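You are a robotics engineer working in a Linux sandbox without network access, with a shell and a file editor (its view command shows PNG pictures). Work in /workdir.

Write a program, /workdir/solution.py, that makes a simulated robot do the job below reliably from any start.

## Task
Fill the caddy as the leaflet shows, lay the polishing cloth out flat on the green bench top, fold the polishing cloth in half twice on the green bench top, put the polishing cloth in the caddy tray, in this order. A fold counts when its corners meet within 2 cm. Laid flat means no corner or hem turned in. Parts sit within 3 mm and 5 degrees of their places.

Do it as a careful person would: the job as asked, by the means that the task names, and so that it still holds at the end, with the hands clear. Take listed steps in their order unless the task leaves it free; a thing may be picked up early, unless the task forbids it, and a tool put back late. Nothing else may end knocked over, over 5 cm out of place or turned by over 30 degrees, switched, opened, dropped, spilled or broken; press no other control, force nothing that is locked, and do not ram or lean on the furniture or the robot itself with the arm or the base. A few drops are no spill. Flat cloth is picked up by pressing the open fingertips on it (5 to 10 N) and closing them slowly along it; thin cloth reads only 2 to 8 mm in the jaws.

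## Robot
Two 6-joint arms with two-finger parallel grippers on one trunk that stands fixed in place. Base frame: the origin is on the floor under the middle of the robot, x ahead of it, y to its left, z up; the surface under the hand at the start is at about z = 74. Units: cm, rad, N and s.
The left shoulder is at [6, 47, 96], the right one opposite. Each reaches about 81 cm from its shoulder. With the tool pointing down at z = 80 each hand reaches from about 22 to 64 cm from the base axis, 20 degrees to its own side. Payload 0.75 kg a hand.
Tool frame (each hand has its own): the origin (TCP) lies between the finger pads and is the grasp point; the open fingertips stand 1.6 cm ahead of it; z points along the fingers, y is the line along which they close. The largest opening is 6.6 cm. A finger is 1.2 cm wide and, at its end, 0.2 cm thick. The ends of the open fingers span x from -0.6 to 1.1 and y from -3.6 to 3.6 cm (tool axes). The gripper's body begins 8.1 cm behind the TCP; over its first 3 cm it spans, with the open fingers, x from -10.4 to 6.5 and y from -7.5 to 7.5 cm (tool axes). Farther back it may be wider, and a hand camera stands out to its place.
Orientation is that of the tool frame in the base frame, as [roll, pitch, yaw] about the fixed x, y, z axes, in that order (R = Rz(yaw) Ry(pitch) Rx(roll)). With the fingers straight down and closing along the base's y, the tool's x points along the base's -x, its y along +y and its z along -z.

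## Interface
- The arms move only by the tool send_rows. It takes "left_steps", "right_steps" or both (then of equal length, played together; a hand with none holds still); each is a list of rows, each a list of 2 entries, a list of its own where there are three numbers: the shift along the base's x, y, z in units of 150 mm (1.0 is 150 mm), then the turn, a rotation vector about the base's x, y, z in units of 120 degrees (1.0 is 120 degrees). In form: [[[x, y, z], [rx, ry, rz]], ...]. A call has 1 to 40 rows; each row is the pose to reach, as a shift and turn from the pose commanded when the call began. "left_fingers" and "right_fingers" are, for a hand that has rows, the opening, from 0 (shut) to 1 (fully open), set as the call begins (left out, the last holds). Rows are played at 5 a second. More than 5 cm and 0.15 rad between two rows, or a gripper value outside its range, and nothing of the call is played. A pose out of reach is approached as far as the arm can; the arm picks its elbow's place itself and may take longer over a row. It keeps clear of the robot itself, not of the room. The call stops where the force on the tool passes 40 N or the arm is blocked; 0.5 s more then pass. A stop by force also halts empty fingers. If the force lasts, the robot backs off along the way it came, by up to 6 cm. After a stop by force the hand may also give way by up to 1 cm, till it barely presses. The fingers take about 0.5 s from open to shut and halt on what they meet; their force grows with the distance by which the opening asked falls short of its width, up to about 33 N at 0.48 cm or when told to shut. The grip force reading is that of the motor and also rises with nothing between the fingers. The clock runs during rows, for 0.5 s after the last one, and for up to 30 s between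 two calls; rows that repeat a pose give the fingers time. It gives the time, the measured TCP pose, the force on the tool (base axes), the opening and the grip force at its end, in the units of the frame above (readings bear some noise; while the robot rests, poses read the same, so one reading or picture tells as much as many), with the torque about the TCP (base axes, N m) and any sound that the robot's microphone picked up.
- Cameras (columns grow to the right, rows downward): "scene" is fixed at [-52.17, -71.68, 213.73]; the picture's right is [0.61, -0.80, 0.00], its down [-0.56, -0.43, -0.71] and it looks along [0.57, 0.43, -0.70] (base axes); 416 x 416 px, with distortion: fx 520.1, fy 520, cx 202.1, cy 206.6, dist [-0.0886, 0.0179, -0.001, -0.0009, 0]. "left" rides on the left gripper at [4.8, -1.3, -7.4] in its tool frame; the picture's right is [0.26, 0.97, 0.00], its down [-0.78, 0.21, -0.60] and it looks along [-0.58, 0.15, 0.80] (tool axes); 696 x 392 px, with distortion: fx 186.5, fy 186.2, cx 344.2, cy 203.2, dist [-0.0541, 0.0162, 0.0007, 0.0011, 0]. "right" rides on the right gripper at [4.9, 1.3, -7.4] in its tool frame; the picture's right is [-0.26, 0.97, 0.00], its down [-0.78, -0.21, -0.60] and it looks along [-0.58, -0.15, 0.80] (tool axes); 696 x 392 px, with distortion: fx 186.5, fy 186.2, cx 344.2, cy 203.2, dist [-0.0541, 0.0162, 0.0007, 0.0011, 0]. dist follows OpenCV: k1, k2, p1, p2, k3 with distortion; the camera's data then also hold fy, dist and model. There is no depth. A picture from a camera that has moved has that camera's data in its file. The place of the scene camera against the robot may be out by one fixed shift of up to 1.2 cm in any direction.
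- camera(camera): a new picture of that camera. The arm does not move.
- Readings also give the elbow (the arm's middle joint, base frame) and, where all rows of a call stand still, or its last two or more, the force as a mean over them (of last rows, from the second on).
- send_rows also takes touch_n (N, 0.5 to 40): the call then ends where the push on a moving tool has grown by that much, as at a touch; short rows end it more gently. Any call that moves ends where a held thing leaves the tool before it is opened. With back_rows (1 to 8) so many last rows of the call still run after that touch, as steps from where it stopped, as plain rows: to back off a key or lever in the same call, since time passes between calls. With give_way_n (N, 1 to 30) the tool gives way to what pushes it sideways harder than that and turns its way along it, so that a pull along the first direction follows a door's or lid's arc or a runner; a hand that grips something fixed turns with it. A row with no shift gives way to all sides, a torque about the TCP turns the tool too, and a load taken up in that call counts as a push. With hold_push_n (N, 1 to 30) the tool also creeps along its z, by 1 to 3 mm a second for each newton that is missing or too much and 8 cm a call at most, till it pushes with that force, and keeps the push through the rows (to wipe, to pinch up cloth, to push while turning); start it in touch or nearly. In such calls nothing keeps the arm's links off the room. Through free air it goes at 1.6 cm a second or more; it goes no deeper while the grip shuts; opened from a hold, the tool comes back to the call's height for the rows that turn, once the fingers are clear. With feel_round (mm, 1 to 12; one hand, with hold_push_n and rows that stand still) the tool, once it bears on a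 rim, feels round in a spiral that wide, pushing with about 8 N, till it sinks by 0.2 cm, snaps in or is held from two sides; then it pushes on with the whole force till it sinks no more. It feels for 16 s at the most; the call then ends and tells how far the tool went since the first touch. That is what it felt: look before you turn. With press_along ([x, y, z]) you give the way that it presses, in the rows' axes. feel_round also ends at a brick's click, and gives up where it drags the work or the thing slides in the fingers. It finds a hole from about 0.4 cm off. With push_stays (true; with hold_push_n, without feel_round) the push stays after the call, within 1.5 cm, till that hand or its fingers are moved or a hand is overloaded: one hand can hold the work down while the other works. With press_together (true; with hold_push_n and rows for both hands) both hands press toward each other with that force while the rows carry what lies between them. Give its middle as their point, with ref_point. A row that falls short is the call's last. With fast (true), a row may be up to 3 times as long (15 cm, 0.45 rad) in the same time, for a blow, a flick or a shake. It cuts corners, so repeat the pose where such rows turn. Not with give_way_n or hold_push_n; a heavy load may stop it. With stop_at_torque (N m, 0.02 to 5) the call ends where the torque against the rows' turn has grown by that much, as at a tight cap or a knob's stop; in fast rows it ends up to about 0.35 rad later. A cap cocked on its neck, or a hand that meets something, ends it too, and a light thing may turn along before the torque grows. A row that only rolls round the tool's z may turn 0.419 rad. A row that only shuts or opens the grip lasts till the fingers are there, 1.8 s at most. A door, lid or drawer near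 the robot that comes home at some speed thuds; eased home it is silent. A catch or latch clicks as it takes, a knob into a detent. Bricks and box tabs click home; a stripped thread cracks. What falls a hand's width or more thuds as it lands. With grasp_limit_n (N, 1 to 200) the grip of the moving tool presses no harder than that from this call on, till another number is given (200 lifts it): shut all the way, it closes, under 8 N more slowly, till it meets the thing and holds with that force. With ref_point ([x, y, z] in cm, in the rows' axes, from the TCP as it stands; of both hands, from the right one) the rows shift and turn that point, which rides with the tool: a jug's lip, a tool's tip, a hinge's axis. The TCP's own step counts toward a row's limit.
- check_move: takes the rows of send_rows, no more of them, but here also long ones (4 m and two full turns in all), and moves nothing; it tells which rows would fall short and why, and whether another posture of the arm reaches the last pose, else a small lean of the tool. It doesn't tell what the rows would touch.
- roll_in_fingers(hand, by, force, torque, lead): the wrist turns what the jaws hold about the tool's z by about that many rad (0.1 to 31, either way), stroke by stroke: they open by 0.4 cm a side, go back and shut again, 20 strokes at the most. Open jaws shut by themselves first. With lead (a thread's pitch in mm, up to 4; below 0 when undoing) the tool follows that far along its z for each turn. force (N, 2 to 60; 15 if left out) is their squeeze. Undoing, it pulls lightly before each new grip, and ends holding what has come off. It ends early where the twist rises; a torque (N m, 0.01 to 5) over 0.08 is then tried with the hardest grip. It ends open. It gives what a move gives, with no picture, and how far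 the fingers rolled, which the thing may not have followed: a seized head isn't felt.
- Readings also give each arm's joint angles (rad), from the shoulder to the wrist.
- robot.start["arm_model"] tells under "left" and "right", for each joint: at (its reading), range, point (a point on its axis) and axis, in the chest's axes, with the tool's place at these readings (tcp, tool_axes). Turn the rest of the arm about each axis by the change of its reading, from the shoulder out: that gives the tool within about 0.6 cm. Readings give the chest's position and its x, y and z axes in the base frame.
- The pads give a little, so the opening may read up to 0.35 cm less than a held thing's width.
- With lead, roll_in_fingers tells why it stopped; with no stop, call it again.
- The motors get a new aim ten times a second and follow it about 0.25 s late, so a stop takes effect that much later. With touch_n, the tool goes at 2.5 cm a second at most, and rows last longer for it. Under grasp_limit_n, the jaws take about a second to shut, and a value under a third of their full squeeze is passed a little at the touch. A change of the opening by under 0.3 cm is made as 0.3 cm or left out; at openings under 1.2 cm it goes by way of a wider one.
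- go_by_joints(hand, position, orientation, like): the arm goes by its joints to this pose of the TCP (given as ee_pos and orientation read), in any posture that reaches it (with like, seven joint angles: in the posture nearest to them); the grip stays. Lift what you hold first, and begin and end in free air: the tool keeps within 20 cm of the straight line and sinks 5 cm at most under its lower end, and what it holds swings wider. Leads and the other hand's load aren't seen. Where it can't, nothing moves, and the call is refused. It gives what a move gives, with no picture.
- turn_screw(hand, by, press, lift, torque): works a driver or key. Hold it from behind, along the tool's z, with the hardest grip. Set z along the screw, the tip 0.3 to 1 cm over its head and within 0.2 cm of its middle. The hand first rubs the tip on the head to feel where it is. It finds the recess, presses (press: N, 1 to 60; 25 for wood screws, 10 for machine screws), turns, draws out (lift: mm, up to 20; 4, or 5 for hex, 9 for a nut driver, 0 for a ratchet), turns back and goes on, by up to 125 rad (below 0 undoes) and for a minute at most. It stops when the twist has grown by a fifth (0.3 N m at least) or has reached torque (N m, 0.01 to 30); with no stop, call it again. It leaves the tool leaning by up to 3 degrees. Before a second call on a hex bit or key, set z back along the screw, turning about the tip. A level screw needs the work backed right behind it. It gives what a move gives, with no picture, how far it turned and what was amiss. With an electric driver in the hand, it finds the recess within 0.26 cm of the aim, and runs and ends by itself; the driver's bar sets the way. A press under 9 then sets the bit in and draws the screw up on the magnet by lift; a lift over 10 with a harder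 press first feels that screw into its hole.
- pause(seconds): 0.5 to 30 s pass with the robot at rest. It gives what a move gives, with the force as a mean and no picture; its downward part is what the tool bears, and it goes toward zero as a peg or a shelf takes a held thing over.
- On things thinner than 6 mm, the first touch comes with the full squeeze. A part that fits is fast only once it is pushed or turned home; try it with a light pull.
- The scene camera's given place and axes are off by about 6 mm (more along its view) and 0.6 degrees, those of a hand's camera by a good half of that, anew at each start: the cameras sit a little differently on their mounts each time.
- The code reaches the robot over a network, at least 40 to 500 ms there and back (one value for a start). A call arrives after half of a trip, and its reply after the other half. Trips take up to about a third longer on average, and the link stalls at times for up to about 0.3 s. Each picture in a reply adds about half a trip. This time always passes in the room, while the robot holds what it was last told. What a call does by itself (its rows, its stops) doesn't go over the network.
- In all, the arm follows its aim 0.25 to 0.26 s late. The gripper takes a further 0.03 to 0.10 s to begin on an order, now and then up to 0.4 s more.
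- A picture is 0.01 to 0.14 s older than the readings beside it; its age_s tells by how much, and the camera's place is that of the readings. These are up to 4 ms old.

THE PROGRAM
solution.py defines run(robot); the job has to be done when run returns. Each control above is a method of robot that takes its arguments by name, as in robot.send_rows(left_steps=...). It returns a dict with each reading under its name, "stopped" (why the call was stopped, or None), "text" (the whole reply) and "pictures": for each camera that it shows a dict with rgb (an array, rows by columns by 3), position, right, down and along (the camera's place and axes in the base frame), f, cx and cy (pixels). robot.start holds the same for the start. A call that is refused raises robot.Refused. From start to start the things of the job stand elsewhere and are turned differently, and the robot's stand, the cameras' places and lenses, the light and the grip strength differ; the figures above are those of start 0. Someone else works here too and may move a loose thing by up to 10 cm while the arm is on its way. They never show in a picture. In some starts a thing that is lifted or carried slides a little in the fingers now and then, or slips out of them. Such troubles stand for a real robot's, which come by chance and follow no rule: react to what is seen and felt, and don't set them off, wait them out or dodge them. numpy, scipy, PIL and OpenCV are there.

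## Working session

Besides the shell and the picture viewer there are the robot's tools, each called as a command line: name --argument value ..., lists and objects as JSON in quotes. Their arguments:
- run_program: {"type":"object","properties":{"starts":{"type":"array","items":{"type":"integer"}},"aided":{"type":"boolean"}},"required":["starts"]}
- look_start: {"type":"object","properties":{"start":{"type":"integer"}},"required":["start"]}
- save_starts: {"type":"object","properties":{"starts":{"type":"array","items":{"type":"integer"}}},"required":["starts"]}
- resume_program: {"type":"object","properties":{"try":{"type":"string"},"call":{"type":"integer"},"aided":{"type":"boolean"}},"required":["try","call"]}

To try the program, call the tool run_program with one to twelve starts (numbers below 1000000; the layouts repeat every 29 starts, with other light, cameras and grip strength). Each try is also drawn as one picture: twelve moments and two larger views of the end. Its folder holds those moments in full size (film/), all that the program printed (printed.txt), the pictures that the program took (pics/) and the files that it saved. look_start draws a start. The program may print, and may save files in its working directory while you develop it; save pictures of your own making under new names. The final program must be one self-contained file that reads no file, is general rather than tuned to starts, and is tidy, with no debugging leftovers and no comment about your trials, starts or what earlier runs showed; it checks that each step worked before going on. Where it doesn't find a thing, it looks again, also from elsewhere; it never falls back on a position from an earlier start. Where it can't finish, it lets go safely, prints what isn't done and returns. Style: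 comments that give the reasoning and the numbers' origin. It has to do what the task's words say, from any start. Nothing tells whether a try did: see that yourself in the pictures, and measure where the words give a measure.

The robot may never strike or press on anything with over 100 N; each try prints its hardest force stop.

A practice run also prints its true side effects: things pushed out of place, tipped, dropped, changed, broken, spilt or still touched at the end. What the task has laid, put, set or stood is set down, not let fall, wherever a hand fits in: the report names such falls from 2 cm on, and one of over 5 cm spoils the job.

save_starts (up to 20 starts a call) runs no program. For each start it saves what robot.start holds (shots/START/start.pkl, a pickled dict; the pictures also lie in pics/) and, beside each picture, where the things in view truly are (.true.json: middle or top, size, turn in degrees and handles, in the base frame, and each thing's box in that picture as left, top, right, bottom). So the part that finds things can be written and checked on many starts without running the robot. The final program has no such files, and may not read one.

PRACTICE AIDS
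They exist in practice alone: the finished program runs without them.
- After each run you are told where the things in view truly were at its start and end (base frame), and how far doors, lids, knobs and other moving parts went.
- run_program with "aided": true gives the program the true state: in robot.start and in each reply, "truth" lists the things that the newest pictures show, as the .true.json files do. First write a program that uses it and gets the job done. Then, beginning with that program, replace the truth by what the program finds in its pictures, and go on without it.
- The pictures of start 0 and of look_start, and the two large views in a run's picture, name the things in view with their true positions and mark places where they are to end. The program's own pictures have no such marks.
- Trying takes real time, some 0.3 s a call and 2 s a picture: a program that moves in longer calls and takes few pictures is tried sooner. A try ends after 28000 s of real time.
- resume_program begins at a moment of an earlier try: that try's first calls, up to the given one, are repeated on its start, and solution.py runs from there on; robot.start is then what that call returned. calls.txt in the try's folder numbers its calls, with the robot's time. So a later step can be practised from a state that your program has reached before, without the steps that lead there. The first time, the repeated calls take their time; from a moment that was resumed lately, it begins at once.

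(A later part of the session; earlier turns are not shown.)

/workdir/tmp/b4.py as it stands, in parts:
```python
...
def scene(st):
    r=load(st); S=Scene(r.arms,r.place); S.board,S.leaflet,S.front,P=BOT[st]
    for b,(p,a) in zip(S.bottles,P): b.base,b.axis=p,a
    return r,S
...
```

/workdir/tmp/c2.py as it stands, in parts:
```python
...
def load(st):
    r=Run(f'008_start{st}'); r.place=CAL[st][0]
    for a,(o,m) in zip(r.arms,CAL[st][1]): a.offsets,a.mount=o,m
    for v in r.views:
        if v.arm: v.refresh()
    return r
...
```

```bash
cd /workdir; cat src/g_work.py src/e_scene.py; cat tmp/mock6.py; cat old/l_fold_v5.py; grep -n "def leaning" -A22 old/j_hands_v5.py
```

```text
# ---------------------------------------------------------------- getting to know the workplace

# Views as the point looked at (from the caddy's middle), the distance, the heading (degrees off
# the bearing from the shoulder), the tilt and the roll. Those of the caddy differ in every joint,
# so that the calibration can tell the joints' errors apart.
CADDY_VIEWS = {
    "left": [((4, 0), 26, 0, 10, 0), ((4, 0), 22, 0, 28, 60), ((8, 0), 17, 0, 20, -70),
             ((4, 0), 22, -69, 25, 0), ((4, 0), 22, 57, 25, 0)],
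    "right": [((4, 0), 38, 0, 50, 0), ((4, 0), 34, -17, 48, 60), ((4, 0), 34, 11, 48, -60)]}
BOARD_VIEWS = [((16, 16), 24, 12, 18, 0), ((10, 22), 23, -63, 25, 0), ((-9, 22), 23, -78, 15, 0),
               ((-9, 22), 23, 90, 20, 0), ((8, 24), 23, 65, 25, 0)]
WIDER_VIEWS = [((14, 38), 24, 30, 22, 0), ((-4, 42), 24, 0, 15, 0), ((-4, 40), 24, -70, 22, 0),
               ((20, 4), 22, 20, 30, 0), ((14, -20), 28, 0, 42, 0), ((-6, -22), 26, 0, 35, 0),
               ((-12, 4), 22, 60, 15, 0)]
ABOVE_ALL = BENCH_Z + 17              # the TCP is clear of every bottle at this height


class Workplace:
    """The rig, and what its cameras have found out about the arms and the bench."""

    def __init__(self, robot):
        self.rig = Rig(robot)
        self.left, self.right = self.rig.arms
        self.scene = None

    def go(self, arm, pose, opening=None, load=None, speed=20.0):
        """Move through free air to the pose; load is the bottle in the hand."""
        balls = hand_balls(max(arm.width, opening or 0))
        if load:
            balls = np.vstack([balls, load.balls()])
        for _ in range(3):
            poses = self.scene.route(arm, pose, balls, load) if self.scene else [pose]
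            stopped = self.rig.swing(arm, *poses, opening=opening, speed=speed, hold=2)
            # A row that falls short ends its call, but the way can be taken up from there.
            if stopped != "out of reach":
                break
        if stopped and norm(arm.pose[0] - pose[0]) > 1.5:
            raise Trouble(f"the {arm.name} hand was stopped on its way: {stopped}")

    def park(self, arm):
        """Bring a hand up and to its own side, out of the other's way."""
        self.go(arm, (arm.shoulder + [30, 8 * arm.side, 4], tool(0.25 * arm.side)))

    def views(self, arm, table):
        """The pictures from those of a table's views that the arm reaches, one at a time."""
        for (dx, dy), distance, turn, tilt, roll in table:
            target = at_height(self.scene.caddy[:2] + [dx, dy], BENCH_Z + 2)
            pose = aimed(target, distance, arm.bearing(target) + np.radians(turn), tilt, roll)
            if arm.reaches(pose):
                self.go(arm, pose, opening=0, speed=24)
                yield self.rig.look(arm)

    def find_caddy(self):
        """The caddy's rough place, from the first pictures and as many more as it takes."""
        pictures = self.rig.robot.start["pictures"]
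        views = [View(pictures["scene"])] + [View(pictures[arm.name], arm) for arm in self.rig.arms]
        self.park(self.right)
        for y, enough in ((None, 0.75), (22, 0.55), (5, 0.5), (45, 0.3)):
            if y:
                self.go(self.left, aimed([45, y, BENCH_Z], 30, self.left.bearing([45, y, 0]), 12), opening=0)
                views.append(self.rig.look(self.left))
            place, score = match_caddy(views)
            if score > enough:
                return place
        raise Trouble("the caddy was not found")

    def get_acquainted(self):
        """Find the caddy, calibrate both arms on it, then find the bottles."""
        self.scene = Scene(self.rig.arms, self.find_caddy())
        calibration = Calibration(self.rig.arms, self.scene.caddy)
        views = self.calibrate(self.left, calibration) + list(self.views(self.left, BOARD_VIEWS))
        self.park(self.left)
        self.calibrate(self.right, calibration)
        self.park(self.right)
        for view in views:
            view.refresh()
        self.find_bottles(views)

    def calibrate(self, arm, calibration):
        views, used = [], 0
        for view in self.views(arm, CADDY_VIEWS[arm.name] * 2):
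            views.append(view)
            used += calibration.add(view)
            self.scene.caddy = calibration.place
            if used == len(CADDY_VIEWS[arm.name]):
                break
        if used < 2:
            raise Trouble(f"the {arm.name} camera didn't make out the caddy")
        return views

    def caddy_in(self, view, reaches, spread):
        """The caddy's origin and rotation as this view shows them, and how many edge points fit."""
        (p, axes), _, count = register(view, self.scene.caddy, reaches, spread, self.scene.known())
        rot = view.pose[1] @ axes.T
        say("  count", count)
        return view.pose[0] - rot @ p, rot, count

    def look_again(self):
        """Find everything anew, after something has turned out not to be where it was."""
        scene = self.scene
        views = list(self.views(self.left, CADDY_VIEWS["left"][:1]))
        scene.caddy = match_caddy(views + [self.rig.look()])[0]
        views += self.views(self.left, CADDY_VIEWS["left"][1:])
        scene.caddy = match_caddy(views)[0]
        for bottle in scene.bottles:
            bottle.base = scene.hole(bottle) if bottle.seated else None
        poses = [self.caddy_in(view, (8, 5, 3, 2.5), (1.0, 0.03)) for view in views]
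        places = [[*p[:2], heading(rot[:, 0])] for p, rot, count in poses if count >= 35]
        if not places:
            raise Trouble("the caddy was not found again")
        scene.caddy = np.median(places, axis=0)
        self.find_bottles(views + list(self.views(self.left, BOARD_VIEWS)))

    def find_bottles(self, views):
        """Find the bottles in the views, with more views and farther afield if one is missing."""
        scene = self.scene
        scene.find_furniture(views)
        for bottle in scene.bottles:
            bottle.base, bottle.axis = scene.hole(bottle), UP
            bottle.seated = bottle.seated and bottle.sits_in_hole(views)
            bottle.base = bottle.base if bottle.seated else None
        for span, least in (((-16, 45), 0.5), ((-42, 60), 0.3)):
            # The white stick is the hardest to tell, so the others are ruled out first.
            missing = sorted((b for b in scene.bottles if b.base is None), key=lambda b: b.colour is None)
            if missing and least < 0.5:
                views = views + list(self.views(self.left, WIDER_VIEWS))
            for bottle in missing:
                if bottle.search(views, np.arange(20, 80, 0.9), scene.caddy[1] + np.arange(*span, 0.9)) < least:
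                    bottle.base = None
                else:
                    bottle.straighten()


# ---------------------------------------------------------------- what stands in the way

BOARD_HALF, BOARD_TOP = np.array([16.0, 5.0]), 1.2
LEAFLET_HALF, LEAFLET_HEIGHT, LEAFLET_DEPTH = 21.0, 26.5, 13.4      # an A3 sheet leaning back


def hand_balls(opening):
    """The hand as balls in tool axes: rows of x, y, z and radius."""
    balls = []
    for z in (TIP, 0.8, 0.0, -1.0, -2.2, -3.5, -5.0, -6.5):        # the fingers' wedges
        back = TIP - z
        xs = np.linspace(-0.6 - 0.195 * back, min(0.9 + 0.3 * back, 2.9), 3)
        balls += [(x, side * (opening / 2 + y), z, 0.0) for x in xs for side in (1, -1)
                  for y in (0.0, min(0.25 + 0.37 * back, 2.6))]
    # The body as the robot's description gives it, the camera's housing and the wrist.
    balls += [(x, y, -8.7, 1.0) for x in np.linspace(-9.8, 5.9, 9) for y in np.linspace(-6.9, 6.9, 8)]
    balls += [(x, y, -11.0, 1.0) for x in (-9.8, 5.9) for y in np.linspace(-6.9, 6.9, 8)]
    balls += [(5.8, y, -7.0, 1.2) for y in (-3.0, -1.0, 1.0, 3.0)]
    return np.array(balls + [(0, 0, z, 4.5) for z in (-13, -17, -21)])


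class Scene:
    """Where the caddy, the board, the leaflet and the bottles are, and how to keep clear of them."""

    def __init__(self, arms, caddy):
        self.arms, self.caddy = arms, caddy
        self.board = self.leaflet = self.front = None
        self.bottles = [Bottle(name, self) for name in BOTTLES]

    def find_furniture(self, views):
        """Find the bench's front edge, the board beside the caddy and the leaflet behind it."""
        xs, ys = np.arange(10, 95, 0.5), self.caddy[1] + np.arange(-45, 60, 0.5)

        def board(x, y):
            outside = np.maximum(np.abs(x) - BOARD_HALF[0], np.abs(y) - BOARD_HALF[1])
            return outside < 0, 2.0 * ((outside > 0.3) & (outside < 2))

        def leaflet(x, y):
            within = np.abs(y) < LEAFLET_HALF
            return (within & (x > 0.2) & (x < 1.8),
                    within & (x < -0.2) & (x > -1.8) | ~within & (np.abs(y) < 24) & (np.abs(x + 0.5) < 1.5))

        def paper(view):
            return ramp(view.sat, 0.3, 0.22) * ramp(view.val, 140, 170) * (1 - view.bench()), view.bench()

        votes = votes_from_above(views, lambda view: (wood(view), view.bench()), xs, ys, BENCH_Z + BOARD_TOP)
        votes[0][self.caddy_distance(grid(xs, ys, BENCH_Z)) < 0.5] = -1
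        place, score = match_shape(votes, xs, ys, board, 20, np.radians(np.arange(-44, 45, 2)))
        self.board = place if score > 0.8 else None
        votes = votes_from_above(views, paper, xs, ys, BENCH_Z)
        # The front edge is where the green begins.
        green = np.tanh(votes[1][xs < self.caddy[0]] / 2).mean(1)
        self.front = xs[np.cumsum(green + 0.2).argmin()] + 0.25
        place, score = match_shape([np.tanh(v / 2) for v in votes], xs, ys, leaflet, 25,
                                   np.radians(np.arange(-44, 45, 2)))
        self.leaflet = place if score > 0.25 else None

    def caddy_distance(self, points):
        origin, rot = caddy_pose(self.caddy)
        p = (points - origin) @ rot
        whole = box_distance(np.concatenate([np.abs(p[..., :2]) - CADDY_HALF, p[..., 2:] - CADDY_TOP], -1))
        inner = CADDY_HALF - CADDY_WALL
        in_tray = np.minimum.reduce([p[..., 0] + inner[0], BLOCK_X - p[..., 0], inner[1] - np.abs(p[..., 1])])
        over_tray = np.minimum(np.hypot(in_tray, np.maximum(p[..., 2] - CADDY_TOP, 0)), p[..., 2] - CADDY_FLOOR)
        return np.where(in_tray > 0, over_tray, whole)

    def hole(self, bottle):
        """Where the bottle's base belongs."""
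        return in_caddy(self.caddy, (HOLE_X, HOLES[bottle.name][0], CADDY_FLOOR))

    def move_caddy(self, place):
        self.caddy = place
        for bottle in self.bottles:
            if bottle.seated:
                bottle.base = self.hole(bottle)

    def known(self, but=None):
        return [b for b in self.bottles if b is not but and b.base is not None]

    def distance(self, points, skip=None, caddy=True):
        """From points to the nearest thing, with one bottle left out."""
        out = [points[..., 2] - BENCH_Z] + ([self.caddy_distance(points)] if caddy else [])
        for arm in self.arms:         # the robot's platform and the arms' feet, from the pictures
            p = points - arm.shoulder
            out += [box_distance(np.stack([p[..., 0] - 11.5, p[..., 2] + 12.5], -1)),
                    box_distance(np.stack([norm(p[..., :2]) - 8.5, p[..., 2] - 4.0], -1))]
        if self.board is not None:
            p = (points - at_height(self.board, BENCH_Z)) @ rot_z(self.board[2])
            out.append(box_distance(np.concatenate(
                [np.abs(p[..., :2]) - BOARD_HALF - 0.15, p[..., 2:] - BOARD_TOP], -1)))
        if self.leaflet is not None:
            x, y, z = np.moveaxis((points - at_height(self.leaflet, BENCH_Z)) @ rot_z(self.leaflet[2]), -1, 0)
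            front = (z * LEAFLET_DEPTH - x * LEAFLET_HEIGHT) / np.hypot(LEAFLET_DEPTH, LEAFLET_HEIGHT)
            out.append(box_distance(np.stack([front, np.abs(y) - LEAFLET_HALF - 0.5, z - LEAFLET_HEIGHT], -1)))
        out += [bottle.distance(points) for bottle in self.known(skip)]
        return np.minimum.reduce(out)

    def clearance(self, poses, balls, skip=None):
        """For each tool pose, the least gap between the balls that ride on it and the scene."""
        points = np.array([p + balls[:, :3] @ rot.T for p, rot in poses])
        return (self.distance(points, skip) - balls[:, 3]).min(1)

    def uncovered(self, view, but):
        """1 for the pixels that show neither the fingers nor a known bottle other than but."""
        mask = view.free.copy()
        for bottle in self.known(but):
            pixels = view.project(bottle.rims())
            if pixels.min() > -9e3:
                cv2.fillConvexPoly(mask, cv2.convexHull(pixels.astype(np.int32)), 0)
        return mask

    @staticmethod
    def raised(arm, pose, height):
        """The pose so much higher, and nearer as far as need be: higher up the arm reaches less far."""
        p = pose[0] + UP * height
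        for _ in range(15):
            if arm.reaches((p, pose[1])):
                break
            p = p - flat(arm.bearing(p))
        return p, pose[1]

    def route(self, arm, goal, balls, skip=None):
        """Poses that lead the arm to the goal clear of things: straight if so, else over them."""
        ends = min(self.clearance([arm.pose, goal], balls, skip).min(), 1.5)
        best = (-np.inf, [goal])
        for first, last in ((0, 0), (0, 4), (4, 0), (4, 4), (9, 4), (4, 9), (9, 9), (14, 9), (14, 14), (19, 19)):
            poses = [self.raised(arm, pose, height)
                     for pose, height in ((arm.pose, first), (goal, last)) if height] + [goal]
            try:
                path = np.array([arm.angles] + arm.swing(*poses, speed=8))
            except Trouble:
                continue
            gaps = self.clearance([arm.forward(q) for q in path], balls, skip)
            # Near the ends the gap can't be wider than it is there; on the way it should be 2 cm.
            way = np.array([arm.forward(q)[0] for q in path])
            away = np.minimum(norm(way - way[0]), norm(way - way[-1]))
            short = (gaps - np.minimum(2.0, ends - 0.25 + 0.3 * away)).min()
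            if short >= 0:
                return poses
            best = max(best, (short, poses), key=lambda b: b[0])
        return best[1]
from mock import *
import mock, dev
src=open('/workdir/tmp/mock5.py').read(); exec(src[src.index('class M2'):src.index('for cy in map')])
for cy in map(int,[a for a in sys.argv[1:] if a[0]!='-']):
    print('=====',cy); m,w,F=setup(cy); e=F.edge
    def tri(*a): m.poly=poly((29,e-1),(29,e-41),(52,e-21))
    hooked(m,F,'lay_triangle',tri)
    def nxt(*a):
        if len(m.hang)>1: m.hang=m.hang[1:]
    hooked(m,F,'pass_on',nxt)
    for k,hang in enumerate(([37],[28,41])[:3*ALL]):
        m.hang=hang; m.poly=poly((47,cy-42),(40,cy-49),(38,cy-58),(50,cy-63),(56,cy-53),(53,cy-48))
        if k:
            tt=F.take_tip; n=[0]
            def take_tip(arm,h,z):
                n[0]+=1
                if n[0] in(1,2,4,5): F.go_round(arm,0); return False
                return tt(arm,h,z)
            F.take_tip=take_tip; tk=F.take
            def take(*a):
                p=tk(*a); F.right.width=.35; return p
            F.take=take
        stage('open_out'); t=time.time(); O=F.look('x'); F.open_out(O); print('cpu',time.time()-t)
        if k: F.take=tk
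    m.hang=None
    for v in['flat','turn'][:4*ALL]:
      for P in (poly((29,e-1),(29,e-32.5),(55,e-30),(55,e-3)),poly((35,e-5),(29.1,e-36),(55,e-37),(55,e-8)),poly((30,e+1),(37,e-29.5),(55,e-30),(55,e-1)))+((poly((34,e-1),(28,e-7),(24,e-32),(55,e-32),(55,e-2)),poly((30,e-12),(30,e-31),(55,e-32),(55,e-8))) if v=='turn' else ()):
        stage(v); m.poly=P; O=F.look('a')
        try: (F.turn_round if v=='turn' else F.lay_flat)(O,F.near_corners(O))
        except Trouble as t: print('TROUBLE',t); F.let_go()
    stage('fold1'); m.poly=rect(28.5,60,e,e-31.5); O=F.look('f'); F.fold_once(O); y=min(e-1,.5)
    for x,dy in((27,0),(28.5,-1.5)):
        stage('fold2'); m.poly=rect(x,x+31.5,y+dy,y+dy-15.3); O=F.look('1'); F.fold_again(O)
    for x in(30.5,32):
        stage('tray'); m.poly=rect(x,x+15.5,y,y-15.3); O=F.look('2'); F.put_in_tray(O); stage('end')
    if ALL:
      for arm in F.rig.arms:
        stage('let_go'); F.work.park(F.left); F.work.park(F.right); F.work.go(arm,(np.array([30,arm.side*3,100.]),tool(arm.bearing([30,0,0]),.3)),opening=.2); F.let_go()


# ---------------------------------------------------------------- folding the cloth

class Folding(Spreading):
    """Folds the spread cloth twice and lays it in the tray; no corner is touched or creased."""

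    def sighted(self, pinch, outline, ends):
        """The pinch, moved to where the hand's own camera shows its side of the cloth to be."""
        if not np.isfinite(self.rate(pinch)):
            raise Trouble(f"the {pinch.arm.name} hand can't reach the cloth's middle")
        view = self.hover(pinch, 8)
        shifts, fits = zip(*(outline.shift_in(view, end, 13.0) for end in ends))
        if min(fits) < 0.5:
            raise Trouble("the cloth is not where it was")
        line = unit(ends[1] - ends[0])
        aside = outline.shift_in(view, pinch.tip, 6.0)[0] @ pinch.inward
        say("  sighted", pinch.arm.name, self.rig.robot.n, shifts[0][:2], shifts[1][:2], aside, fits, pinch.spot, np.degrees(pinch.tilt))
        return pinch.moved(pinch.tip + line * (np.mean(shifts, axis=0) @ line) + pinch.inward * aside)

    def fold_once(self, outline):
        """Pinch the cloth up by the middles of its side hems, and lay it down toward the robot.

        Its halves hang side by side and are drawn out on each other.
        """
        corners, opening = outline.quadrangle()[0], 4.5
        middles = [far + unit(near - far) * SIDE / 2 for near, far in (corners[[0, 3]], corners[[1, 2]])]
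        line, pinches = unit(middles[1] - middles[0]), []
        for i, arm in enumerate(self.rig.arms):
            inward = line * arm.side
            pinch = Pinch(arm, middles[i], inward, middles[i] + inward * 1.4, heading(line), opening)
            pinches.append(self.sighted(pinch, outline, corners[[i, 3 - i]]))
        if not self.pinch_up(*pinches):
            raise Trouble("the cloth's sides couldn't be pinched up")
        length, span = (SIDE - opening) / 2, norm(pinches[1].spot - pinches[0].spot)
        ends = [self.spot(34, 2.5 + across, 0) for across in (0, span)]
        self.lay([glide(end, AHEAD, length, 3) + [end + 0.9 * UP] for end in ends], (0, 0))
        self.release({arm: -3 * AHEAD for arm in self.rig.arms})
        self.near = self.spot(38, 18, 0)

    def scoop_side(self, arm, outline, side, dip):
        """Scoop up the middle of the cloth's near or right side; return that pinch and the way across."""
        corners = np.roll(outline.quadrangle()[0], -side, 0)
        near, far = corners[:2].mean(0), corners[2:].mean(0)
        square = np.cross(UP, unit(corners[1] - corners[0]))
        spot = near + square * (np.cos(dip) * SCOOP / 2 - 0.7)
        pinch = self.best_of(arm, near, square, [(spot, square, 0)], SCOOP, dip)
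        return self.take(pinch, outline, 11.0), far - near

    def fold_again(self, outline):
        """The right hand leads the strip's right end over onto its left end."""
        arm = self.right
        pinch, strip = self.scoop_side(arm, outline, 1, 0.17)
        way, radius = unit(strip), norm(strip) / 2 - BITE - 0.15
        # A flat arc leaves the lower half where it lies. The hand leans only about the edge that
        # it holds, so that this edge stays level.
        lean, poses = -0.05, []
        for share in np.linspace(0, 1, 10)[1:]:
            spot = pinch.hold + way * radius * (1 - np.cos(np.pi * share)) + UP * (0.9 + 0.8 * radius * np.sin(np.pi * share))
            poses.append(pinch.reaching(spot, pinch.dip + (lean - pinch.dip) * share))
        self.rig.move(arm, *poses, speed=9, hold=1)
        say("  over", arm.pose[0] - poses[-1][0], arm.width, true_cloth(self))
        if not self.holds(arm):
            raise Trouble("the cloth has slipped out")
        opened, brushed, away = (pinch.reaching(spot + way * along + UP * up, lean)
                                 for along, up in ((1, 0.3), (1 + BRUSH[0], 0.6), (BRUSH[0], 6)))
        self.rig.move(arm, opened, opening=2.4, speed=6, hold=2)
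        say("  open", true_cloth(self))
        self.rig.move(arm, brushed, away, speed=7)
        self.near = pinch.tip + 0.75 * strip

    def put_in_tray(self, outline):
        """The left hand takes the folded cloth by its near side and draws it out in the tray."""
        arm = self.left
        self.work.park(self.right)
        pinch, depth = self.scoop_side(arm, outline, 0, 0.2)
        turn = wrap(self.scene.caddy[2] - heading(pinch.across), np.pi / 2)
        way, length = rot_z(turn) @ pinch.across, norm(depth) - BITE
        end = in_caddy(self.scene.caddy, (TRAY_X, 0, CADDY_FLOOR)) - way * (norm(depth) / 2 - BITE)
        spots = glide(end, way, length, 2) + [end + UP * 0.9]
        high = UP * (length + CADDY_TOP + 2)
        self.rig.move(arm, pinch.reaching(pinch.hold + pinch.across + 0.4 * high, pinch.dip), pinch.reaching(pinch.hold + 3 * pinch.across + high, pinch.dip),
                      pinch.leaning(at_height(spots[0], BENCH_Z) + high, 0.2, turn), speed=9, hold=5)
        say("  over tray", arm.width, true_cloth(self)); self.rig.look()  # say(
        if not self.holds(arm):
            raise Trouble("the cloth has slipped out")
        self.rig.move(arm, *[pinch.leaning(spot, 0.2, turn) for spot in spots], speed=7, hold=1)
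        say("  placed", true_cloth(self))  # say(
        self.rig.jaws(arm, 2.0)
        self.rig.move(arm, pinch.leaning(spots[-1] - way * 0.8 + UP * 1.5, 0.2, turn), pinch.leaning(spots[-1] - way * 2 + UP * 9, 0.2, turn), speed=7)
BRUSH = [0.0]  # say(
68:    def leaning(self, spot, dip, turn=0.0):
69-        """The hand's pose with its fingertips at the spot, leaning outward by dip and turned."""
70-        return on_tips(spot, rot_z(turn) @ rot_of(np.cross(self.across, UP) * dip) @ self.upright)
71-
72-    def reaching(self, spot, dip):
73-        """Like leaning, but leaning farther if the reach asks for it."""
74-        while dip < 1.2 and not self.arm.reaches(self.leaning(spot + 0.5 * self.across, dip)):
75-            dip += 0.03
76-        return self.leaning(spot, dip)
77-
78-    def moved(self, tip, inward=None):
79-        """The same pinch for the cloth lying with its tip elsewhere, and perhaps turned."""
80-        turn = 0.0 if inward is None else heading(inward) - heading(self.inward)
81-        return Pinch(self.arm, tip, rot_z(turn) @ self.inward, tip + rot_z(turn) @ (self.spot - self.tip),
82-                     self.yaw + turn, self.opening, self.dip)
83-
84-
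85-class Handling:
86-    """Looking at the cloth, pinching it up, carrying it and letting it go."""
87-
88-    def __init__(self, work):
89-        self.work, self.rig, self.scene = work, work.rig, work.scene
90-        self.left, self.right = work.left, work.right
```

```bash
cd /workdir; for s in 480 481 482 483 484 485 486 487 488 489 490 491; do echo "== $s"; grep -E "^(LOOK|TROUBLE|FLAT|APEX|HANG)" runs/026_start$s/log.txt | cut -c1-120; done; python3 -c "
import json,glob
d=json.load(open(sorted(glob.glob('shots/0/**/*scene.true.json',recursive=True))[0]))
for t in (d if isinstance(d,list) else d.get('things',[])):
    if 'polish' in t.get('name',''): print(t)
"
```

```text
== 480
LOOK heap 21 56.2 1 0.24 [19.27, 19.29, 11.37, 13.78] 4.91 T[[43.8,-15.1,0.1],[40.3,-23.7,0.4],[56.6,-24.6,0.1],[51.0,-8
HANG left 35 95.8 24.66 [37.85, 7.35, 105.6] T[[37.6,2.1,36.1],[46.6,2.8,39.9],[35.1,4.8,55.8],[36.8,-1.1,38.5]] open 0.
HANG left 42 110.1 19.7 [37.48, 1.25, 98.0] T[[37.5,0.0,23.4],[45.6,2.1,26.8],[34.6,4.4,42.6],[36.1,-2.9,26.0]] open 0.1
HANG right 58 148.0 40.77 [30.73, -6.88, 90.0] T[[36.3,0.9,57.4],[31.2,3.3,29.2],[32.2,-7.4,14.8],[32.6,2.8,28.1]] open 
APEX 0 70 180.6 T[[30.5,3.6,5.5],[49.7,-18.4,0.1],[32.0,-39.2,1.1],[43.8,-19.8,0.1]] open 0.46 top 80.5
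LOOK open_out 90 231.0 3 0.88 [27.66, 32.46, 29.54, 28.54] 1.27 T[[54.1,0.7,0.1],[55.6,-25.9,0.1],[26.5,-28.8,0.2],[29.0
LOOK lay_flat 126 305.4 3 1.0 [31.45, 31.26, 31.07, 31.13] 0.69 T[[59.5,3.9,0.1],[59.9,-27.4,0.1],[28.2,-27.7,0.2],[28.0
FLAT 126 305.4
LOOK fold1 149 363.6 2 0.5 [31.96, 14.84, 32.02, 15.55] 0.59 T[[26.5,1.6,0.2],[58.0,0.3,0.1],[58.7,-0.3,0.1],[27.1,1.4,0
LOOK fold2 172 409.1 1 0.33 [15.09, 15.95, 25.94, 25.81] 10.42 T[[42.9,0.8,0.3],[46.9,0.1,0.1],[49.5,-9.6,0.1],[42.0,-14
== 481
LOOK heap 21 55.6 1 0.26 [17.69, 20.77, 19.07, 12.19] 4.49 T[[37.8,-28.5,0.1],[37.8,-37.8,0.3],[56.1,-30.4,0.1],[44.3,-1
HANG left 36 99.2 27.85 [36.01, -0.32, 101.2] T[[36.1,5.3,54.7],[37.0,3.6,55.8],[36.5,5.2,27.5],[41.8,4.6,36.8]] open 0.
HANG right 52 139.8 36.87 [35.08, 0.5, 94.0] T[[34.5,1.8,18.8],[32.8,4.0,28.5],[32.4,3.7,59.7],[41.7,2.9,33.8]] open 0.1
APEX 0 64 175.5 T[[28.3,-36.2,0.6],[27.8,-25.9,0.1],[29.3,0.4,10.2],[46.2,-11.9,0.7]] open 0.43 top 84.2
LOOK open_out 84 220.2 3 0.85 [28.51, 31.18, 28.65, 27.63] 1.74 T[[25.5,-25.0,0.1],[31.3,6.0,0.4],[55.6,1.5,0.3],[55.4,-
LOOK turn_round 111 281.6 2 0.78 [23.38, 31.16, 25.56, 31.48] 0.53 T[[51.6,-28.7,0.4],[51.0,-0.2,0.2],[34.3,5.0,0.1],[31
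LOOK lay_flat 147 353.8 3 1.0 [31.06, 31.24, 31.47, 31.49] 0.65 T[[60.2,-27.6,0.1],[59.0,3.4,0.6],[28.9,3.6,0.1],[28.7,-
FLAT 147 353.8
LOOK fold1 168 409.4 2 0.5 [32.37, 15.35, 31.41, 15.62] 1.17 T[[59.0,-1.6,0.2],[28.1,0.6,0.8],[27.2,-0.3,0.4],[58.8,-1.0
LOOK fold2 189 452.1 1 0.34 [18.27, 18.17, 17.84, 20.35] 1.58 T[[45.4,1.5,0.1],[39.5,2.5,0.1],[41.6,-8.8,0.1],[47.8,-7.9
== 482
LOOK heap 21 55.8 1 0.21 [16.29, 10.65, 14.19, 20.27] 2.89 T[[38.7,-28.9,0.1],[34.8,-36.8,0.4],[50.0,-33.8,0.1],[48.8,-2
HANG left 36 96.5 34.98 [45.77, 0.79, 95.6] T[[30.9,-0.1,30.3],[46.4,0.9,20.9],[32.8,-1.6,38.3],[38.3,0.1,55.2]] open 0.
HANG right 53 138.3 39.29 [30.98, -5.38, 92.0] T[[35.2,5.6,31.7],[36.5,2.5,58.6],[38.4,-1.2,30.4],[32.4,-4.6,17.5]] open
APEX 0 65 170.8 T[[46.5,-16.8,0.1],[30.6,4.4,6.2],[45.2,-17.3,0.1],[24.6,-36.2,-0.2]] open 0.48 top 80.9
LOOK open_out 84 217.8 2 0.79 [19.6, 32.21, 31.15, 31.44] 1.86 T[[58.5,-25.2,0.1],[51.0,-0.0,0.5],[29.3,5.1,0.1],[27.6,-
LOOK lay_flat 117 286.6 3 1.0 [31.65, 31.35, 31.46, 30.99] 0.5 T[[60.4,-27.2,0.1],[59.8,3.6,0.3],[28.6,3.6,0.1],[28.8,-2
FLAT 117 286.6
LOOK fold1 140 343.4 2 0.5 [31.22, 15.09, 31.89, 15.58] 0.64 T[[57.2,-0.2,0.9],[26.1,1.5,0.3],[25.8,-0.1,0.3],[57.3,-0.4
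LOOK fold2 164 388.6 1 0.32 [15.33, 14.75, 22.85, 21.73] 5.54 T[[48.0,-0.3,0.1],[42.4,-0.5,0.1],[46.1,-8.1,0.2],[50.9,-1
== 483
LOOK heap 21 57.0 1 0.24 [8.27, 19.6, 20.26, 16.09] 4.17 T[[42.8,-24.5,1.8],[39.2,-34.6,0.1],[56.9,-32.3,0.1],[54.8,-21.
HANG left 35 97.7 32.16 [38.8, 4.35, 97.6] T[[36.5,3.5,28.7],[39.2,4.5,23.0],[34.6,-2.0,40.6],[36.6,-1.3,53.4]] open 0.1
HANG right 51 135.9 39.95 [30.99, -3.61, 92.0] T[[40.5,-1.8,30.1],[37.2,2.7,59.1],[40.1,4.3,31.7],[31.3,-3.2,17.4]] open
APEX 0 64 170.2 T[[48.7,-17.6,0.1],[30.6,4.5,5.8],[43.3,-16.8,0.1],[23.9,-37.3,-0.2]] open 0.53 top 81.2
LOOK open_out 83 213.6 2 0.76 [20.5, 31.48, 27.75, 31.01] 1.15 T[[53.4,-27.9,0.1],[51.8,1.0,0.1],[30.8,6.3,0.1],[26.0,-2
LOOK turn_round 110 282.1 3 0.74 [22.57, 30.67, 23.83, 31.48] 0.78 T[[29.9,-28.1,0.1],[31.5,3.2,0.1],[51.5,1.2,0.3],[50.
LOOK lay_flat 148 363.0 3 0.96 [29.48, 30.92, 30.29, 31.61] 1.41 T[[28.4,-27.6,0.1],[30.0,1.5,0.1],[60.0,2.8,0.1],[59.8,
LOOK turn_round 177 429.0 3 0.79 [25.07, 31.32, 24.91, 30.54] 0.44 T[[51.2,-29.7,0.3],[48.0,-2.4,0.2],[27.5,-2.9,0.1],[3
LOOK lay_flat 212 506.6 3 0.99 [31.07, 31.3, 31.47, 31.0] 0.51 T[[60.0,-27.5,0.5],[58.5,2.2,1.5],[28.1,3.2,0.1],[28.6,-2
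FLAT 212 506.6
LOOK fold1 238 569.1 3 0.49 [31.43, 15.14, 31.4, 15.28] 0.57 T[[58.2,-0.2,0.9],[28.3,0.2,1.6],[27.0,0.9,0.1],[58.7,0.0,0
LOOK fold2 269 629.9 1 0.28 [17.09, 17.89, 15.5, 17.26] 1.94 T[[42.9,0.1,0.5],[39.1,2.4,0.1],[46.2,0.8,0.1],[44.9,-1.3,0
== 484
LOOK heap 21 58.7 1 0.24 [17.38, 6.04, 17.9, 24.2] 3.08 T[[44.9,-33.3,0.1],[43.8,-42.7,0.7],[57.0,-34.8,2.9],[52.3,-24.8
HANG left 35 94.0 26.54 [40.58, 2.63, 103.2] T[[40.5,2.1,28.9],[45.2,-2.2,38.7],[34.5,2.9,53.0],[38.0,-0.8,33.9]] open 0
HANG left 42 108.3 26.19 [39.75, 1.03, 92.0] T[[39.0,0.4,16.9],[43.7,-5.0,27.3],[33.6,1.9,41.3],[37.3,-3.0,22.3]] open 0
HANG right 58 149.3 39.74 [38.26, -3.66, 91.2] T[[38.4,2.4,57.8],[40.7,2.0,33.0],[38.5,-3.9,16.6],[38.7,-4.8,29.7]] open
APEX 0 70 182.8 T[[30.4,0.4,4.5],[41.3,-25.8,0.2],[33.7,-43.7,0.1],[50.3,-22.0,0.2]] open 0.51 top 80.3
LOOK open_out 91 235.5 3 0.88 [26.8, 30.85, 29.2, 31.27] 2.41 T[[55.2,-3.6,0.1],[30.6,0.1,0.1],[25.9,-30.6,0.6],[55.5,-3
LOOK lay_flat 129 319.3 3 0.99 [30.68, 31.52, 31.41, 31.08] 0.49 T[[59.1,-0.6,0.1],[28.2,-0.8,1.1],[28.5,-32.2,0.5],[60.
FLAT 129 319.3
LOOK fold1 153 382.2 3 0.49 [31.92, 15.53, 30.92, 15.23] 1.04 T[[27.4,-2.6,0.1],[26.5,-4.3,0.1],[58.2,-4.1,0.1],[58.6,-4
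LOOK fold2 184 438.3 1 0.33 [15.19, 18.64, 23.07, 19.19] 3.96 T[[43.0,-4.5,0.5],[40.0,-16.3,0.1],[49.9,-14.0,0.1],[46.1,
== 485
LOOK heap 21 55.9 1 0.24 [15.28, 12.18, 23.3, 17.94] 4.67 T[[41.8,-26.0,0.1],[35.5,-33.4,1.1],[54.6,-38.9,0.1],[54.0,-26
HANG left 35 90.5 33.05 [34.11, -1.72, 96.4] T[[34.4,-2.8,22.1],[39.8,-5.1,32.2],[35.7,1.8,54.3],[33.4,-1.9,33.3]] open 
HANG right 51 128.2 39.72 [33.91, 3.27, 91.6] T[[37.2,2.7,58.5],[39.2,4.9,31.1],[34.0,2.4,17.1],[39.2,3.8,32.4]] open 0.
APEX 0 63 161.4 T[[30.3,4.0,6.7],[48.1,-16.9,0.1],[28.2,-39.2,1.2],[45.5,-17.3,0.3]] open 0.47 top 82.0
LOOK open_out 85 207.0 3 0.85 [26.68, 30.5, 26.43, 31.31] 2.22 T[[58.3,-0.1,0.1],[54.4,-25.9,0.1],[26.0,-26.2,0.5],[29.8
LOOK lay_flat 119 277.8 3 0.94 [28.7, 30.93, 30.11, 31.48] 1.83 T[[59.8,2.9,0.1],[60.2,-28.2,0.1],[28.5,-27.9,0.5],[28.5
LOOK lay_flat 156 355.6 3 0.93 [28.8, 31.18, 29.49, 31.32] 1.77 T[[60.1,2.8,0.1],[59.9,-28.2,0.1],[28.6,-27.2,0.3],[29.0
LOOK turn_round 183 416.5 2 0.74 [22.47, 30.08, 24.13, 32.04] 0.65 T[[31.0,1.0,0.3],[31.6,-30.4,0.2],[51.2,-30.6,0.5],[5
LOOK lay_flat 213 487.1 3 1.0 [30.98, 31.15, 31.83, 31.52] 0.37 T[[28.5,3.4,0.3],[28.6,-28.4,0.4],[60.2,-28.4,0.1],[59.9
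FLAT 213 487.1
LOOK fold1 237 543.4 2 0.49 [31.49, 15.07, 31.11, 15.74] 0.59 T[[26.5,-0.3,0.1],[58.4,-0.9,0.1],[58.6,-1.0,0.2],[27.5,0.
LOOK fold2 258 586.6 1 0.3 [16.55, 14.93, 21.0, 19.59] 4.44 T[[42.7,-8.2,0.1],[49.5,-10.1,0.1],[46.2,-0.8,0.1],[41.8,0.1
== 486
LOOK heap 23 56.0 2 0.24 [16.52, 13.0, 19.05, 17.32] 3.8 T[[43.6,-32.2,0.2],[44.1,-41.7,0.3],[62.0,-39.4,0.3],[58.5,-27.
HANG left 37 92.7 36.76 [44.63, -0.07, 92.4] T[[37.1,0.7,53.6],[32.7,4.2,29.0],[45.2,-0.1,17.7],[31.8,0.2,31.2]] open 0.
APEX 0 49 127.1 T[[28.6,-38.4,0.1],[50.2,-17.8,0.5],[30.8,3.9,4.8],[44.4,-18.3,0.1]] open 0.55 top 80.5
LOOK open_out 69 174.1 3 0.88 [27.76, 31.76, 29.6, 29.4] 1.35 T[[27.1,-27.8,0.7],[57.0,-27.1,0.1],[54.9,0.5,0.1],[29.5,3
LOOK lay_flat 106 248.7 3 0.91 [27.33, 31.26, 29.82, 31.18] 1.62 T[[29.2,-27.2,0.6],[60.6,-27.3,0.4],[59.5,3.9,0.1],[35.
LOOK turn_round 135 314.2 2 0.63 [19.65, 29.65, 23.41, 28.98] 1.27 T[[50.7,-28.5,1.3],[33.5,-24.6,0.1],[39.2,6.0,0.1],[5
LOOK lay_flat 168 384.9 3 0.97 [30.83, 29.67, 31.51, 31.02] 0.91 T[[60.4,-28.1,0.1],[28.9,-28.1,0.1],[29.1,2.7,0.1],[59.
LOOK lay_flat 202 451.6 3 1.0 [31.74, 30.2, 31.71, 31.45] 0.95 T[[60.3,-28.0,0.1],[28.9,-27.7,0.1],[29.2,3.2,0.1],[59.9,
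LOOK lay_flat 238 525.5 3 0.97 [30.3, 29.98, 31.66, 31.24] 0.82 T[[59.8,-27.5,0.1],[28.4,-27.4,0.1],[27.8,2.7,0.5],[58.6
== 487
LOOK heap 21 55.6 1 0.21 [17.78, 4.21, 16.67, 23.71] 4.21 T[[44.7,-29.8,0.1],[40.0,-37.9,0.9],[56.5,-38.7,0.1],[54.2,-25
HANG left 35 94.7 29.99 [36.31, 6.98, 99.2] T[[37.3,7.0,24.2],[43.1,-0.0,38.0],[30.9,1.5,51.9],[40.7,4.6,31.1]] open 0.1
HANG right 51 132.4 40.57 [36.23, -5.0, 91.2] T[[36.9,1.8,58.5],[36.5,3.1,29.6],[37.0,-4.5,16.2],[40.0,8.4,31.1]] open 0
APEX 0 63 165.0 T[[30.7,3.5,5.3],[48.3,-18.5,0.1],[31.5,-38.4,0.1],[42.6,-18.6,0.1]] open 0.41 top 80.4
APEX 9 78 192.8 T[[30.6,3.5,5.1],[48.7,-18.3,0.1],[31.6,-38.0,0.1],[42.7,-18.4,0.1]] open 0.42 top 80.1
LOOK open_out 94 236.2 1 0.62 [23.44, 24.12, 26.07, 25.79] 1.96 T[[53.0,1.2,0.1],[58.4,-21.8,0.1],[32.1,-23.5,0.1],[32.9
LOOK turn_round 119 296.1 1 0.62 [23.7, 25.28, 25.79, 24.44] 1.51 T[[32.8,-3.4,0.1],[33.7,-22.5,0.3],[52.0,-19.8,0.2],[5
LOOK turn_round 144 364.8 1 0.57 [22.79, 22.32, 24.52, 25.91] 2.15 T[[51.0,-4.0,0.4],[50.2,-22.4,2.0],[32.8,-19.5,0.1],[
LOOK turn_round 171 432.5 2 0.71 [25.76, 29.65, 23.85, 27.3] 2.0 T[[32.6,-1.6,0.1],[31.7,-29.0,1.4],[53.0,-19.4,0.3],[53
LOOK turn_round 196 495.8 2 0.8 [25.03, 30.93, 25.37, 31.2] 1.95 T[[50.4,2.3,0.2],[50.1,-26.8,0.2],[32.5,-30.7,0.1],[32.
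LOOK turn_round 221 555.4 2 0.79 [25.13, 30.86, 25.53, 30.51] 0.46 T[[25.4,-5.2,0.1],[34.0,-35.6,0.2],[51.0,-29.1,0.7],[
== 488
LOOK heap 21 57.3 1 0.24 [15.64, 12.86, 20.51, 17.49] 4.81 T[[48.3,-24.7,0.1],[41.6,-31.6,1.6],[59.7,-37.1,0.1],[60.6,-2
HANG left 38 99.7 34.22 [38.81, 5.71, 95.6] T[[37.2,2.6,24.4],[38.5,5.7,21.1],[33.8,5.6,40.8],[35.5,-0.7,45.8]] open 0.1
HANG right 54 138.6 39.46 [39.64, -4.04, 92.0] T[[33.0,0.4,33.3],[35.2,2.0,59.0],[35.0,3.7,28.9],[39.8,-3.7,17.8]] open 
APEX 0 66 174.9 T[[50.8,-15.8,0.1],[30.5,3.0,7.3],[45.9,-17.3,0.1],[28.2,-38.0,0.1]] open 0.53 top 81.6
APEX 9 83 206.3 T[[50.2,-15.2,0.1],[30.5,3.1,7.0],[45.9,-17.1,0.1],[29.4,-37.9,0.1]] open 0.53 top 81.3
LOOK open_out 102 249.9 2 0.67 [20.73, 30.92, 27.83, 24.75] 1.47 T[[56.3,-18.6,0.1],[51.3,0.4,0.1],[30.3,-0.6,0.1],[34.4
LOOK lay_flat 133 320.7 3 0.95 [30.02, 30.09, 29.65, 31.5] 1.94 T[[60.0,-28.3,0.1],[59.9,3.0,0.3],[28.3,2.6,0.1],[28.4,-
LOOK turn_round 160 388.4 2 0.79 [24.99, 30.54, 25.03, 31.63] 1.42 T[[32.2,-30.3,0.1],[30.9,0.8,0.1],[50.5,1.8,0.3],[49.
LOOK lay_flat 196 469.0 3 1.0 [31.61, 31.27, 31.29, 31.31] 0.46 T[[28.8,-27.8,0.1],[28.9,3.6,0.4],[60.1,3.6,0.1],[60.4,-
FLAT 196 469.0
LOOK fold1 218 526.1 2 0.5 [31.55, 14.94, 31.81, 15.76] 0.69 T[[58.3,0.4,0.1],[26.7,0.7,0.1],[26.8,1.7,0.1],[58.1,0.6,0.
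LOOK fold2 241 573.0 1 0.33 [13.76, 18.38, 22.55, 22.69] 5.67 T[[51.6,-12.6,0.1],[42.4,-13.6,0.7],[41.7,-0.2,0.1],[46.4,
== 489
LOOK heap 21 54.1 1 0.22 [17.1, 5.85, 17.09, 23.05] 2.9 T[[41.7,-24.5,0.1],[38.7,-34.0,1.1],[55.3,-30.9,0.1],[51.9,-18.9
HANG left 35 88.5 23.6 [37.45, 6.02, 105.6] T[[36.4,2.5,34.5],[43.8,4.1,37.0],[33.2,4.5,51.9],[35.8,2.1,37.7]] open 0.12
HANG left 42 101.5 20.46 [35.23, 1.98, 97.6] T[[34.9,-0.5,23.5],[42.1,1.6,25.4],[31.8,2.7,40.7],[34.2,-0.7,26.8]] open 0
HANG left 56 126.6 20.6 [33.69, 2.55, 97.6] T[[33.7,2.7,23.3],[41.5,2.3,25.4],[35.0,6.4,44.4],[32.1,3.6,28.6]] open 0.11
HANG right 72 160.3 39.92 [30.62, 1.41, 92.0] T[[35.9,3.9,59.6],[38.8,0.9,31.6],[31.5,2.0,17.7],[38.9,4.8,32.7]] open 0.
APEX 0 84 194.7 T[[30.0,4.7,8.1],[49.1,-15.3,0.2],[28.6,-38.1,1.2],[47.6,-16.8,0.4]] open 0.45 top 82.1
APEX 9 102 224.2 T[[29.9,4.8,7.9],[48.8,-14.0,0.1],[29.2,-37.8,0.1],[47.2,-15.5,0.3]] open 0.46 top 81.9
LOOK open_out 120 267.9 2 0.7 [21.65, 28.16, 31.31, 24.57] 1.53 T[[53.7,2.0,2.0],[31.2,2.7,0.1],[28.7,-23.5,0.2],[59.6,-
LOOK turn_round 156 343.2 1 0.72 [24.85, 30.39, 26.19, 25.62] 1.03 T[[31.1,0.6,0.1],[49.6,-0.7,0.3],[54.1,-26.9,0.5],[33
LOOK lay_flat 186 406.1 3 0.97 [30.65, 30.42, 30.72, 31.29] 1.38 T[[28.4,3.1,0.1],[59.8,3.1,0.1],[59.8,-27.9,0.7],[28.7,
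LOOK lay_flat 220 477.7 3 1.0 [31.39, 31.4, 31.5, 31.07] 0.33 T[[28.6,3.3,0.1],[60.1,3.0,0.1],[60.0,-27.9,0.6],[28.7,-28
FLAT 220 477.7
LOOK fold1 240 528.3 1 0.5 [31.64, 15.15, 31.7, 15.74] 0.46 T[[26.9,0.1,0.3],[27.3,1.0,0.3],[58.4,-0.0,0.9],[58.7,0.3,0.
LOOK fold2 264 570.7 1 0.3 [18.7, 17.05, 16.89, 15.96] 1.14 T[[44.4,0.0,0.1],[40.2,2.7,0.1],[46.7,0.7,0.6],[47.1,0.6,0.1
== 490
LOOK heap 21 59.1 1 0.21 [14.3, 5.9, 20.71, 20.76] 3.95 T[[41.0,-27.1,0.1],[34.7,-33.4,1.1],[51.9,-35.9,0.1],[49.1,-24.9
HANG left 35 94.9 28.33 [40.07, 7.0, 100.8] T[[42.3,7.6,28.7],[41.1,-5.7,35.7],[34.0,5.4,52.8],[37.2,-1.0,32.8]] open 0.
HANG right 51 133.7 35.62 [36.03, -2.49, 95.6] T[[35.7,-1.3,57.1],[39.1,-5.3,32.7],[36.7,-6.0,23.2],[31.3,1.4,29.3]] ope
APEX 0 64 168.9 T[[31.1,1.0,3.9],[43.7,-18.1,0.2],[32.5,-32.9,0.1],[39.9,-18.0,0.1]] open 0.34 top 80.7
APEX 9 81 200.0 T[[31.1,1.1,3.6],[43.4,-17.9,0.1],[32.5,-32.9,0.1],[39.3,-17.5,1.3]] open 0.34 top 80.4
LOOK open_out 100 249.0 2 0.72 [26.18, 32.82, 20.19, 28.94] 1.75 T[[53.5,-1.9,0.1],[55.7,-24.0,0.1],[34.3,-30.8,0.1],[29
LOOK lay_flat 133 325.3 3 1.0 [31.46, 31.45, 31.38, 31.01] 0.56 T[[59.5,3.5,0.6],[59.7,-27.5,0.6],[28.3,-27.8,0.1],[29.3
FLAT 133 325.3
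LOOK fold1 156 379.6 2 0.5 [31.56, 15.25, 32.04, 15.31] 0.46 T[[26.8,1.1,1.8],[57.6,0.2,0.5],[58.2,-0.2,0.6],[26.9,0.3,0
LOOK fold2 179 425.6 1 0.3 [18.69, 16.16, 18.39, 15.68] 0.41 T[[41.4,0.5,0.1],[46.7,0.9,0.5],[47.5,0.5,0.6],[41.8,-2.2,0
== 491
LOOK heap 25 64.3 2 0.22 [19.16, 16.12, 10.71, 15.32] 3.22 T[[45.1,-36.4,0.8],[42.2,-43.4,1.4],[62.9,-42.1,0.1],[56.7,-3
HANG left 40 102.6 38.81 [38.87, -0.35, 91.6] T[[34.2,-1.3,29.9],[38.9,-0.2,17.2],[44.4,3.3,30.3],[38.8,-1.9,56.5]] open
APEX 0 52 137.0 T[[50.6,-23.0,0.1],[30.7,-0.7,4.3],[47.9,-20.9,0.1],[27.7,-39.4,2.8]] open 0.47 top 79.9
LOOK open_out 72 188.4 3 0.86 [27.34, 30.44, 27.48, 30.47] 1.13 T[[56.8,-32.5,0.1],[52.7,-4.1,0.1],[28.3,-2.6,0.3],[28.2
LOOK turn_round 102 261.9 3 0.77 [24.4, 29.95, 24.42, 31.76] 0.81 T[[32.2,-34.9,0.1],[30.3,-3.7,0.2],[49.0,-3.1,0.3],[49
LOOK lay_flat 132 329.1 2 0.98 [30.95, 31.37, 30.61, 31.3] 0.72 T[[28.7,-30.6,0.1],[28.9,0.7,0.1],[59.8,-0.5,0.1],[59.6,
FLAT 132 329.1
LOOK fold1 158 394.3 3 0.5 [31.07, 15.51, 31.88, 15.55] 0.53 T[[57.2,-2.6,0.1],[25.8,-1.7,0.1],[26.1,-1.4,0.6],[57.0,-2.
LOOK fold2 186 449.9 1 0.32 [12.78, 17.3, 23.01, 24.68] 6.1 T[[51.3,-14.9,0.1],[41.6,-15.7,0.1],[43.6,-3.0,0.1],[42.7,-1
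{'name': 'polishing cloth', 'centre': [46.2, -36.1, 75.9], 'corners': [[37.3, -40.2, 75.9], [50.5, -45.1, 74.8], [53.8, -30.8, 74.1], [47.8, -24.8, 74.1]], 'top_z': 80.8, 'own_corners': [[39.7, -31.5, 74.1], [37.3, -40.2, 75.9], [53.5, -36.1, 74.1], [47.8, -24.8, 74.1]], 'lies_open': 0.24, 'box': [273, 268, 333, 318]}
```

```bash
cd /workdir
cat tmp/tops.py tmp/after.py tmp/pics.py; python3 tmp/tops.py 0.85 026_start483:83_212 026_start485:85_213 026_start486:69_238 026_start488:102_196 026_start489:156_220
```

```text
import sys,glob,cv2,numpy as np
from PIL import Image
sc=float(sys.argv[1]); rows=[]
for d in sys.argv[2:]:
    a=None
    if ':' in d: d,a=d.split(':')
    F=sorted(glob.glob(f'/workdir/runs/{d}/top_*.png')); F=eval(f'F[{a.replace("_",":")}]') if a else F
    rows.append([cv2.resize(cv2.imread(f),None,fx=sc,fy=sc,interpolation=cv2.INTER_AREA) for f in F])
n=rows[0][0].shape[0]; W=min(max(map(len,rows)),1900//n); rows=[r[i:i+W] for r in rows for i in range(0,len(r),W)]
G=np.zeros((len(rows)*n,W*n,3),np.uint8)
for i,r in enumerate(rows):
    for j,im in enumerate(r): G[i*n:i*n+n,j*n:j*n+n]=im
cv2.imwrite('/workdir/tmp/v.png',G)
import sys,pickle,subprocess
# after.py tag offset-list runs : camera calls after LOOK tag
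tag=sys.argv[1]; idx=eval(sys.argv[2]); out=[]
for d in sys.argv[6:]:
    n0=[int(l.split()[2]) for l in open(f'/workdir/runs/{d}/log.txt') if l.startswith('LOOK '+tag)][0] if tag!='-' else 0
    L=[e['n'] for e in pickle.load(open(f'/workdir/runs/{d}/log.pkl','rb')) if e['call']=='camera' and e['n']>n0]
    out.append(d+':'+','.join(str(L[i]) for i in idx if i<len(L)))
subprocess.run(['python3','/workdir/tmp/pics.py',*sys.argv[3:6],*out])
import sys; sys.path.insert(0,'/workdir/tmp')
from dev import *
# pics.py cols scale crop run:n,n,n ...
ims=[]; sc=float(sys.argv[2]); x0,y0,x1,y1=map(int,sys.argv[3].split(','))
for a in sys.argv[4:]:
    d,ns=a.split(':'); d='/workdir/runs/'+d; L=pickle.load(open(d+'/log.pkl','rb'))
    F={c:[f for f in sorted(glob.glob(d+f'/pics/*_{c}.png')) if not os.path.basename(f).startswith('000_')] for c in('left','right','scene')}
    M={e['n']:F[e['args']['camera']].pop(0) for e in L if e['call']=='camera' and F[e['args']['camera']]}
    for n in ns.split(','):
        im=np.array(Image.open(M[int(n)]).convert('RGB')); im=im if 'scene' in M[int(n)] else im[y0:y1,x0:x1]
        im=cv2.resize(im,None,fx=sc,fy=sc,interpolation=cv2.INTER_CUBIC); cv2.putText(im,d[-3:]+' '+n,(3,14),0,.5,(255,255,255)); ims.append(im)
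show(ims,int(sys.argv[1]))Traceback (most recent call last):
  File "/workdir/tmp/tops.py", line 9, in <module>
    n=rows[0][0].shape[0]; W=min(max(map(len,rows)),1900//n); rows=[r[i:i+W] for r in rows for i in range(0,len(r),W)]
      ~~~~~~~^^^
IndexError: list index out of range
```

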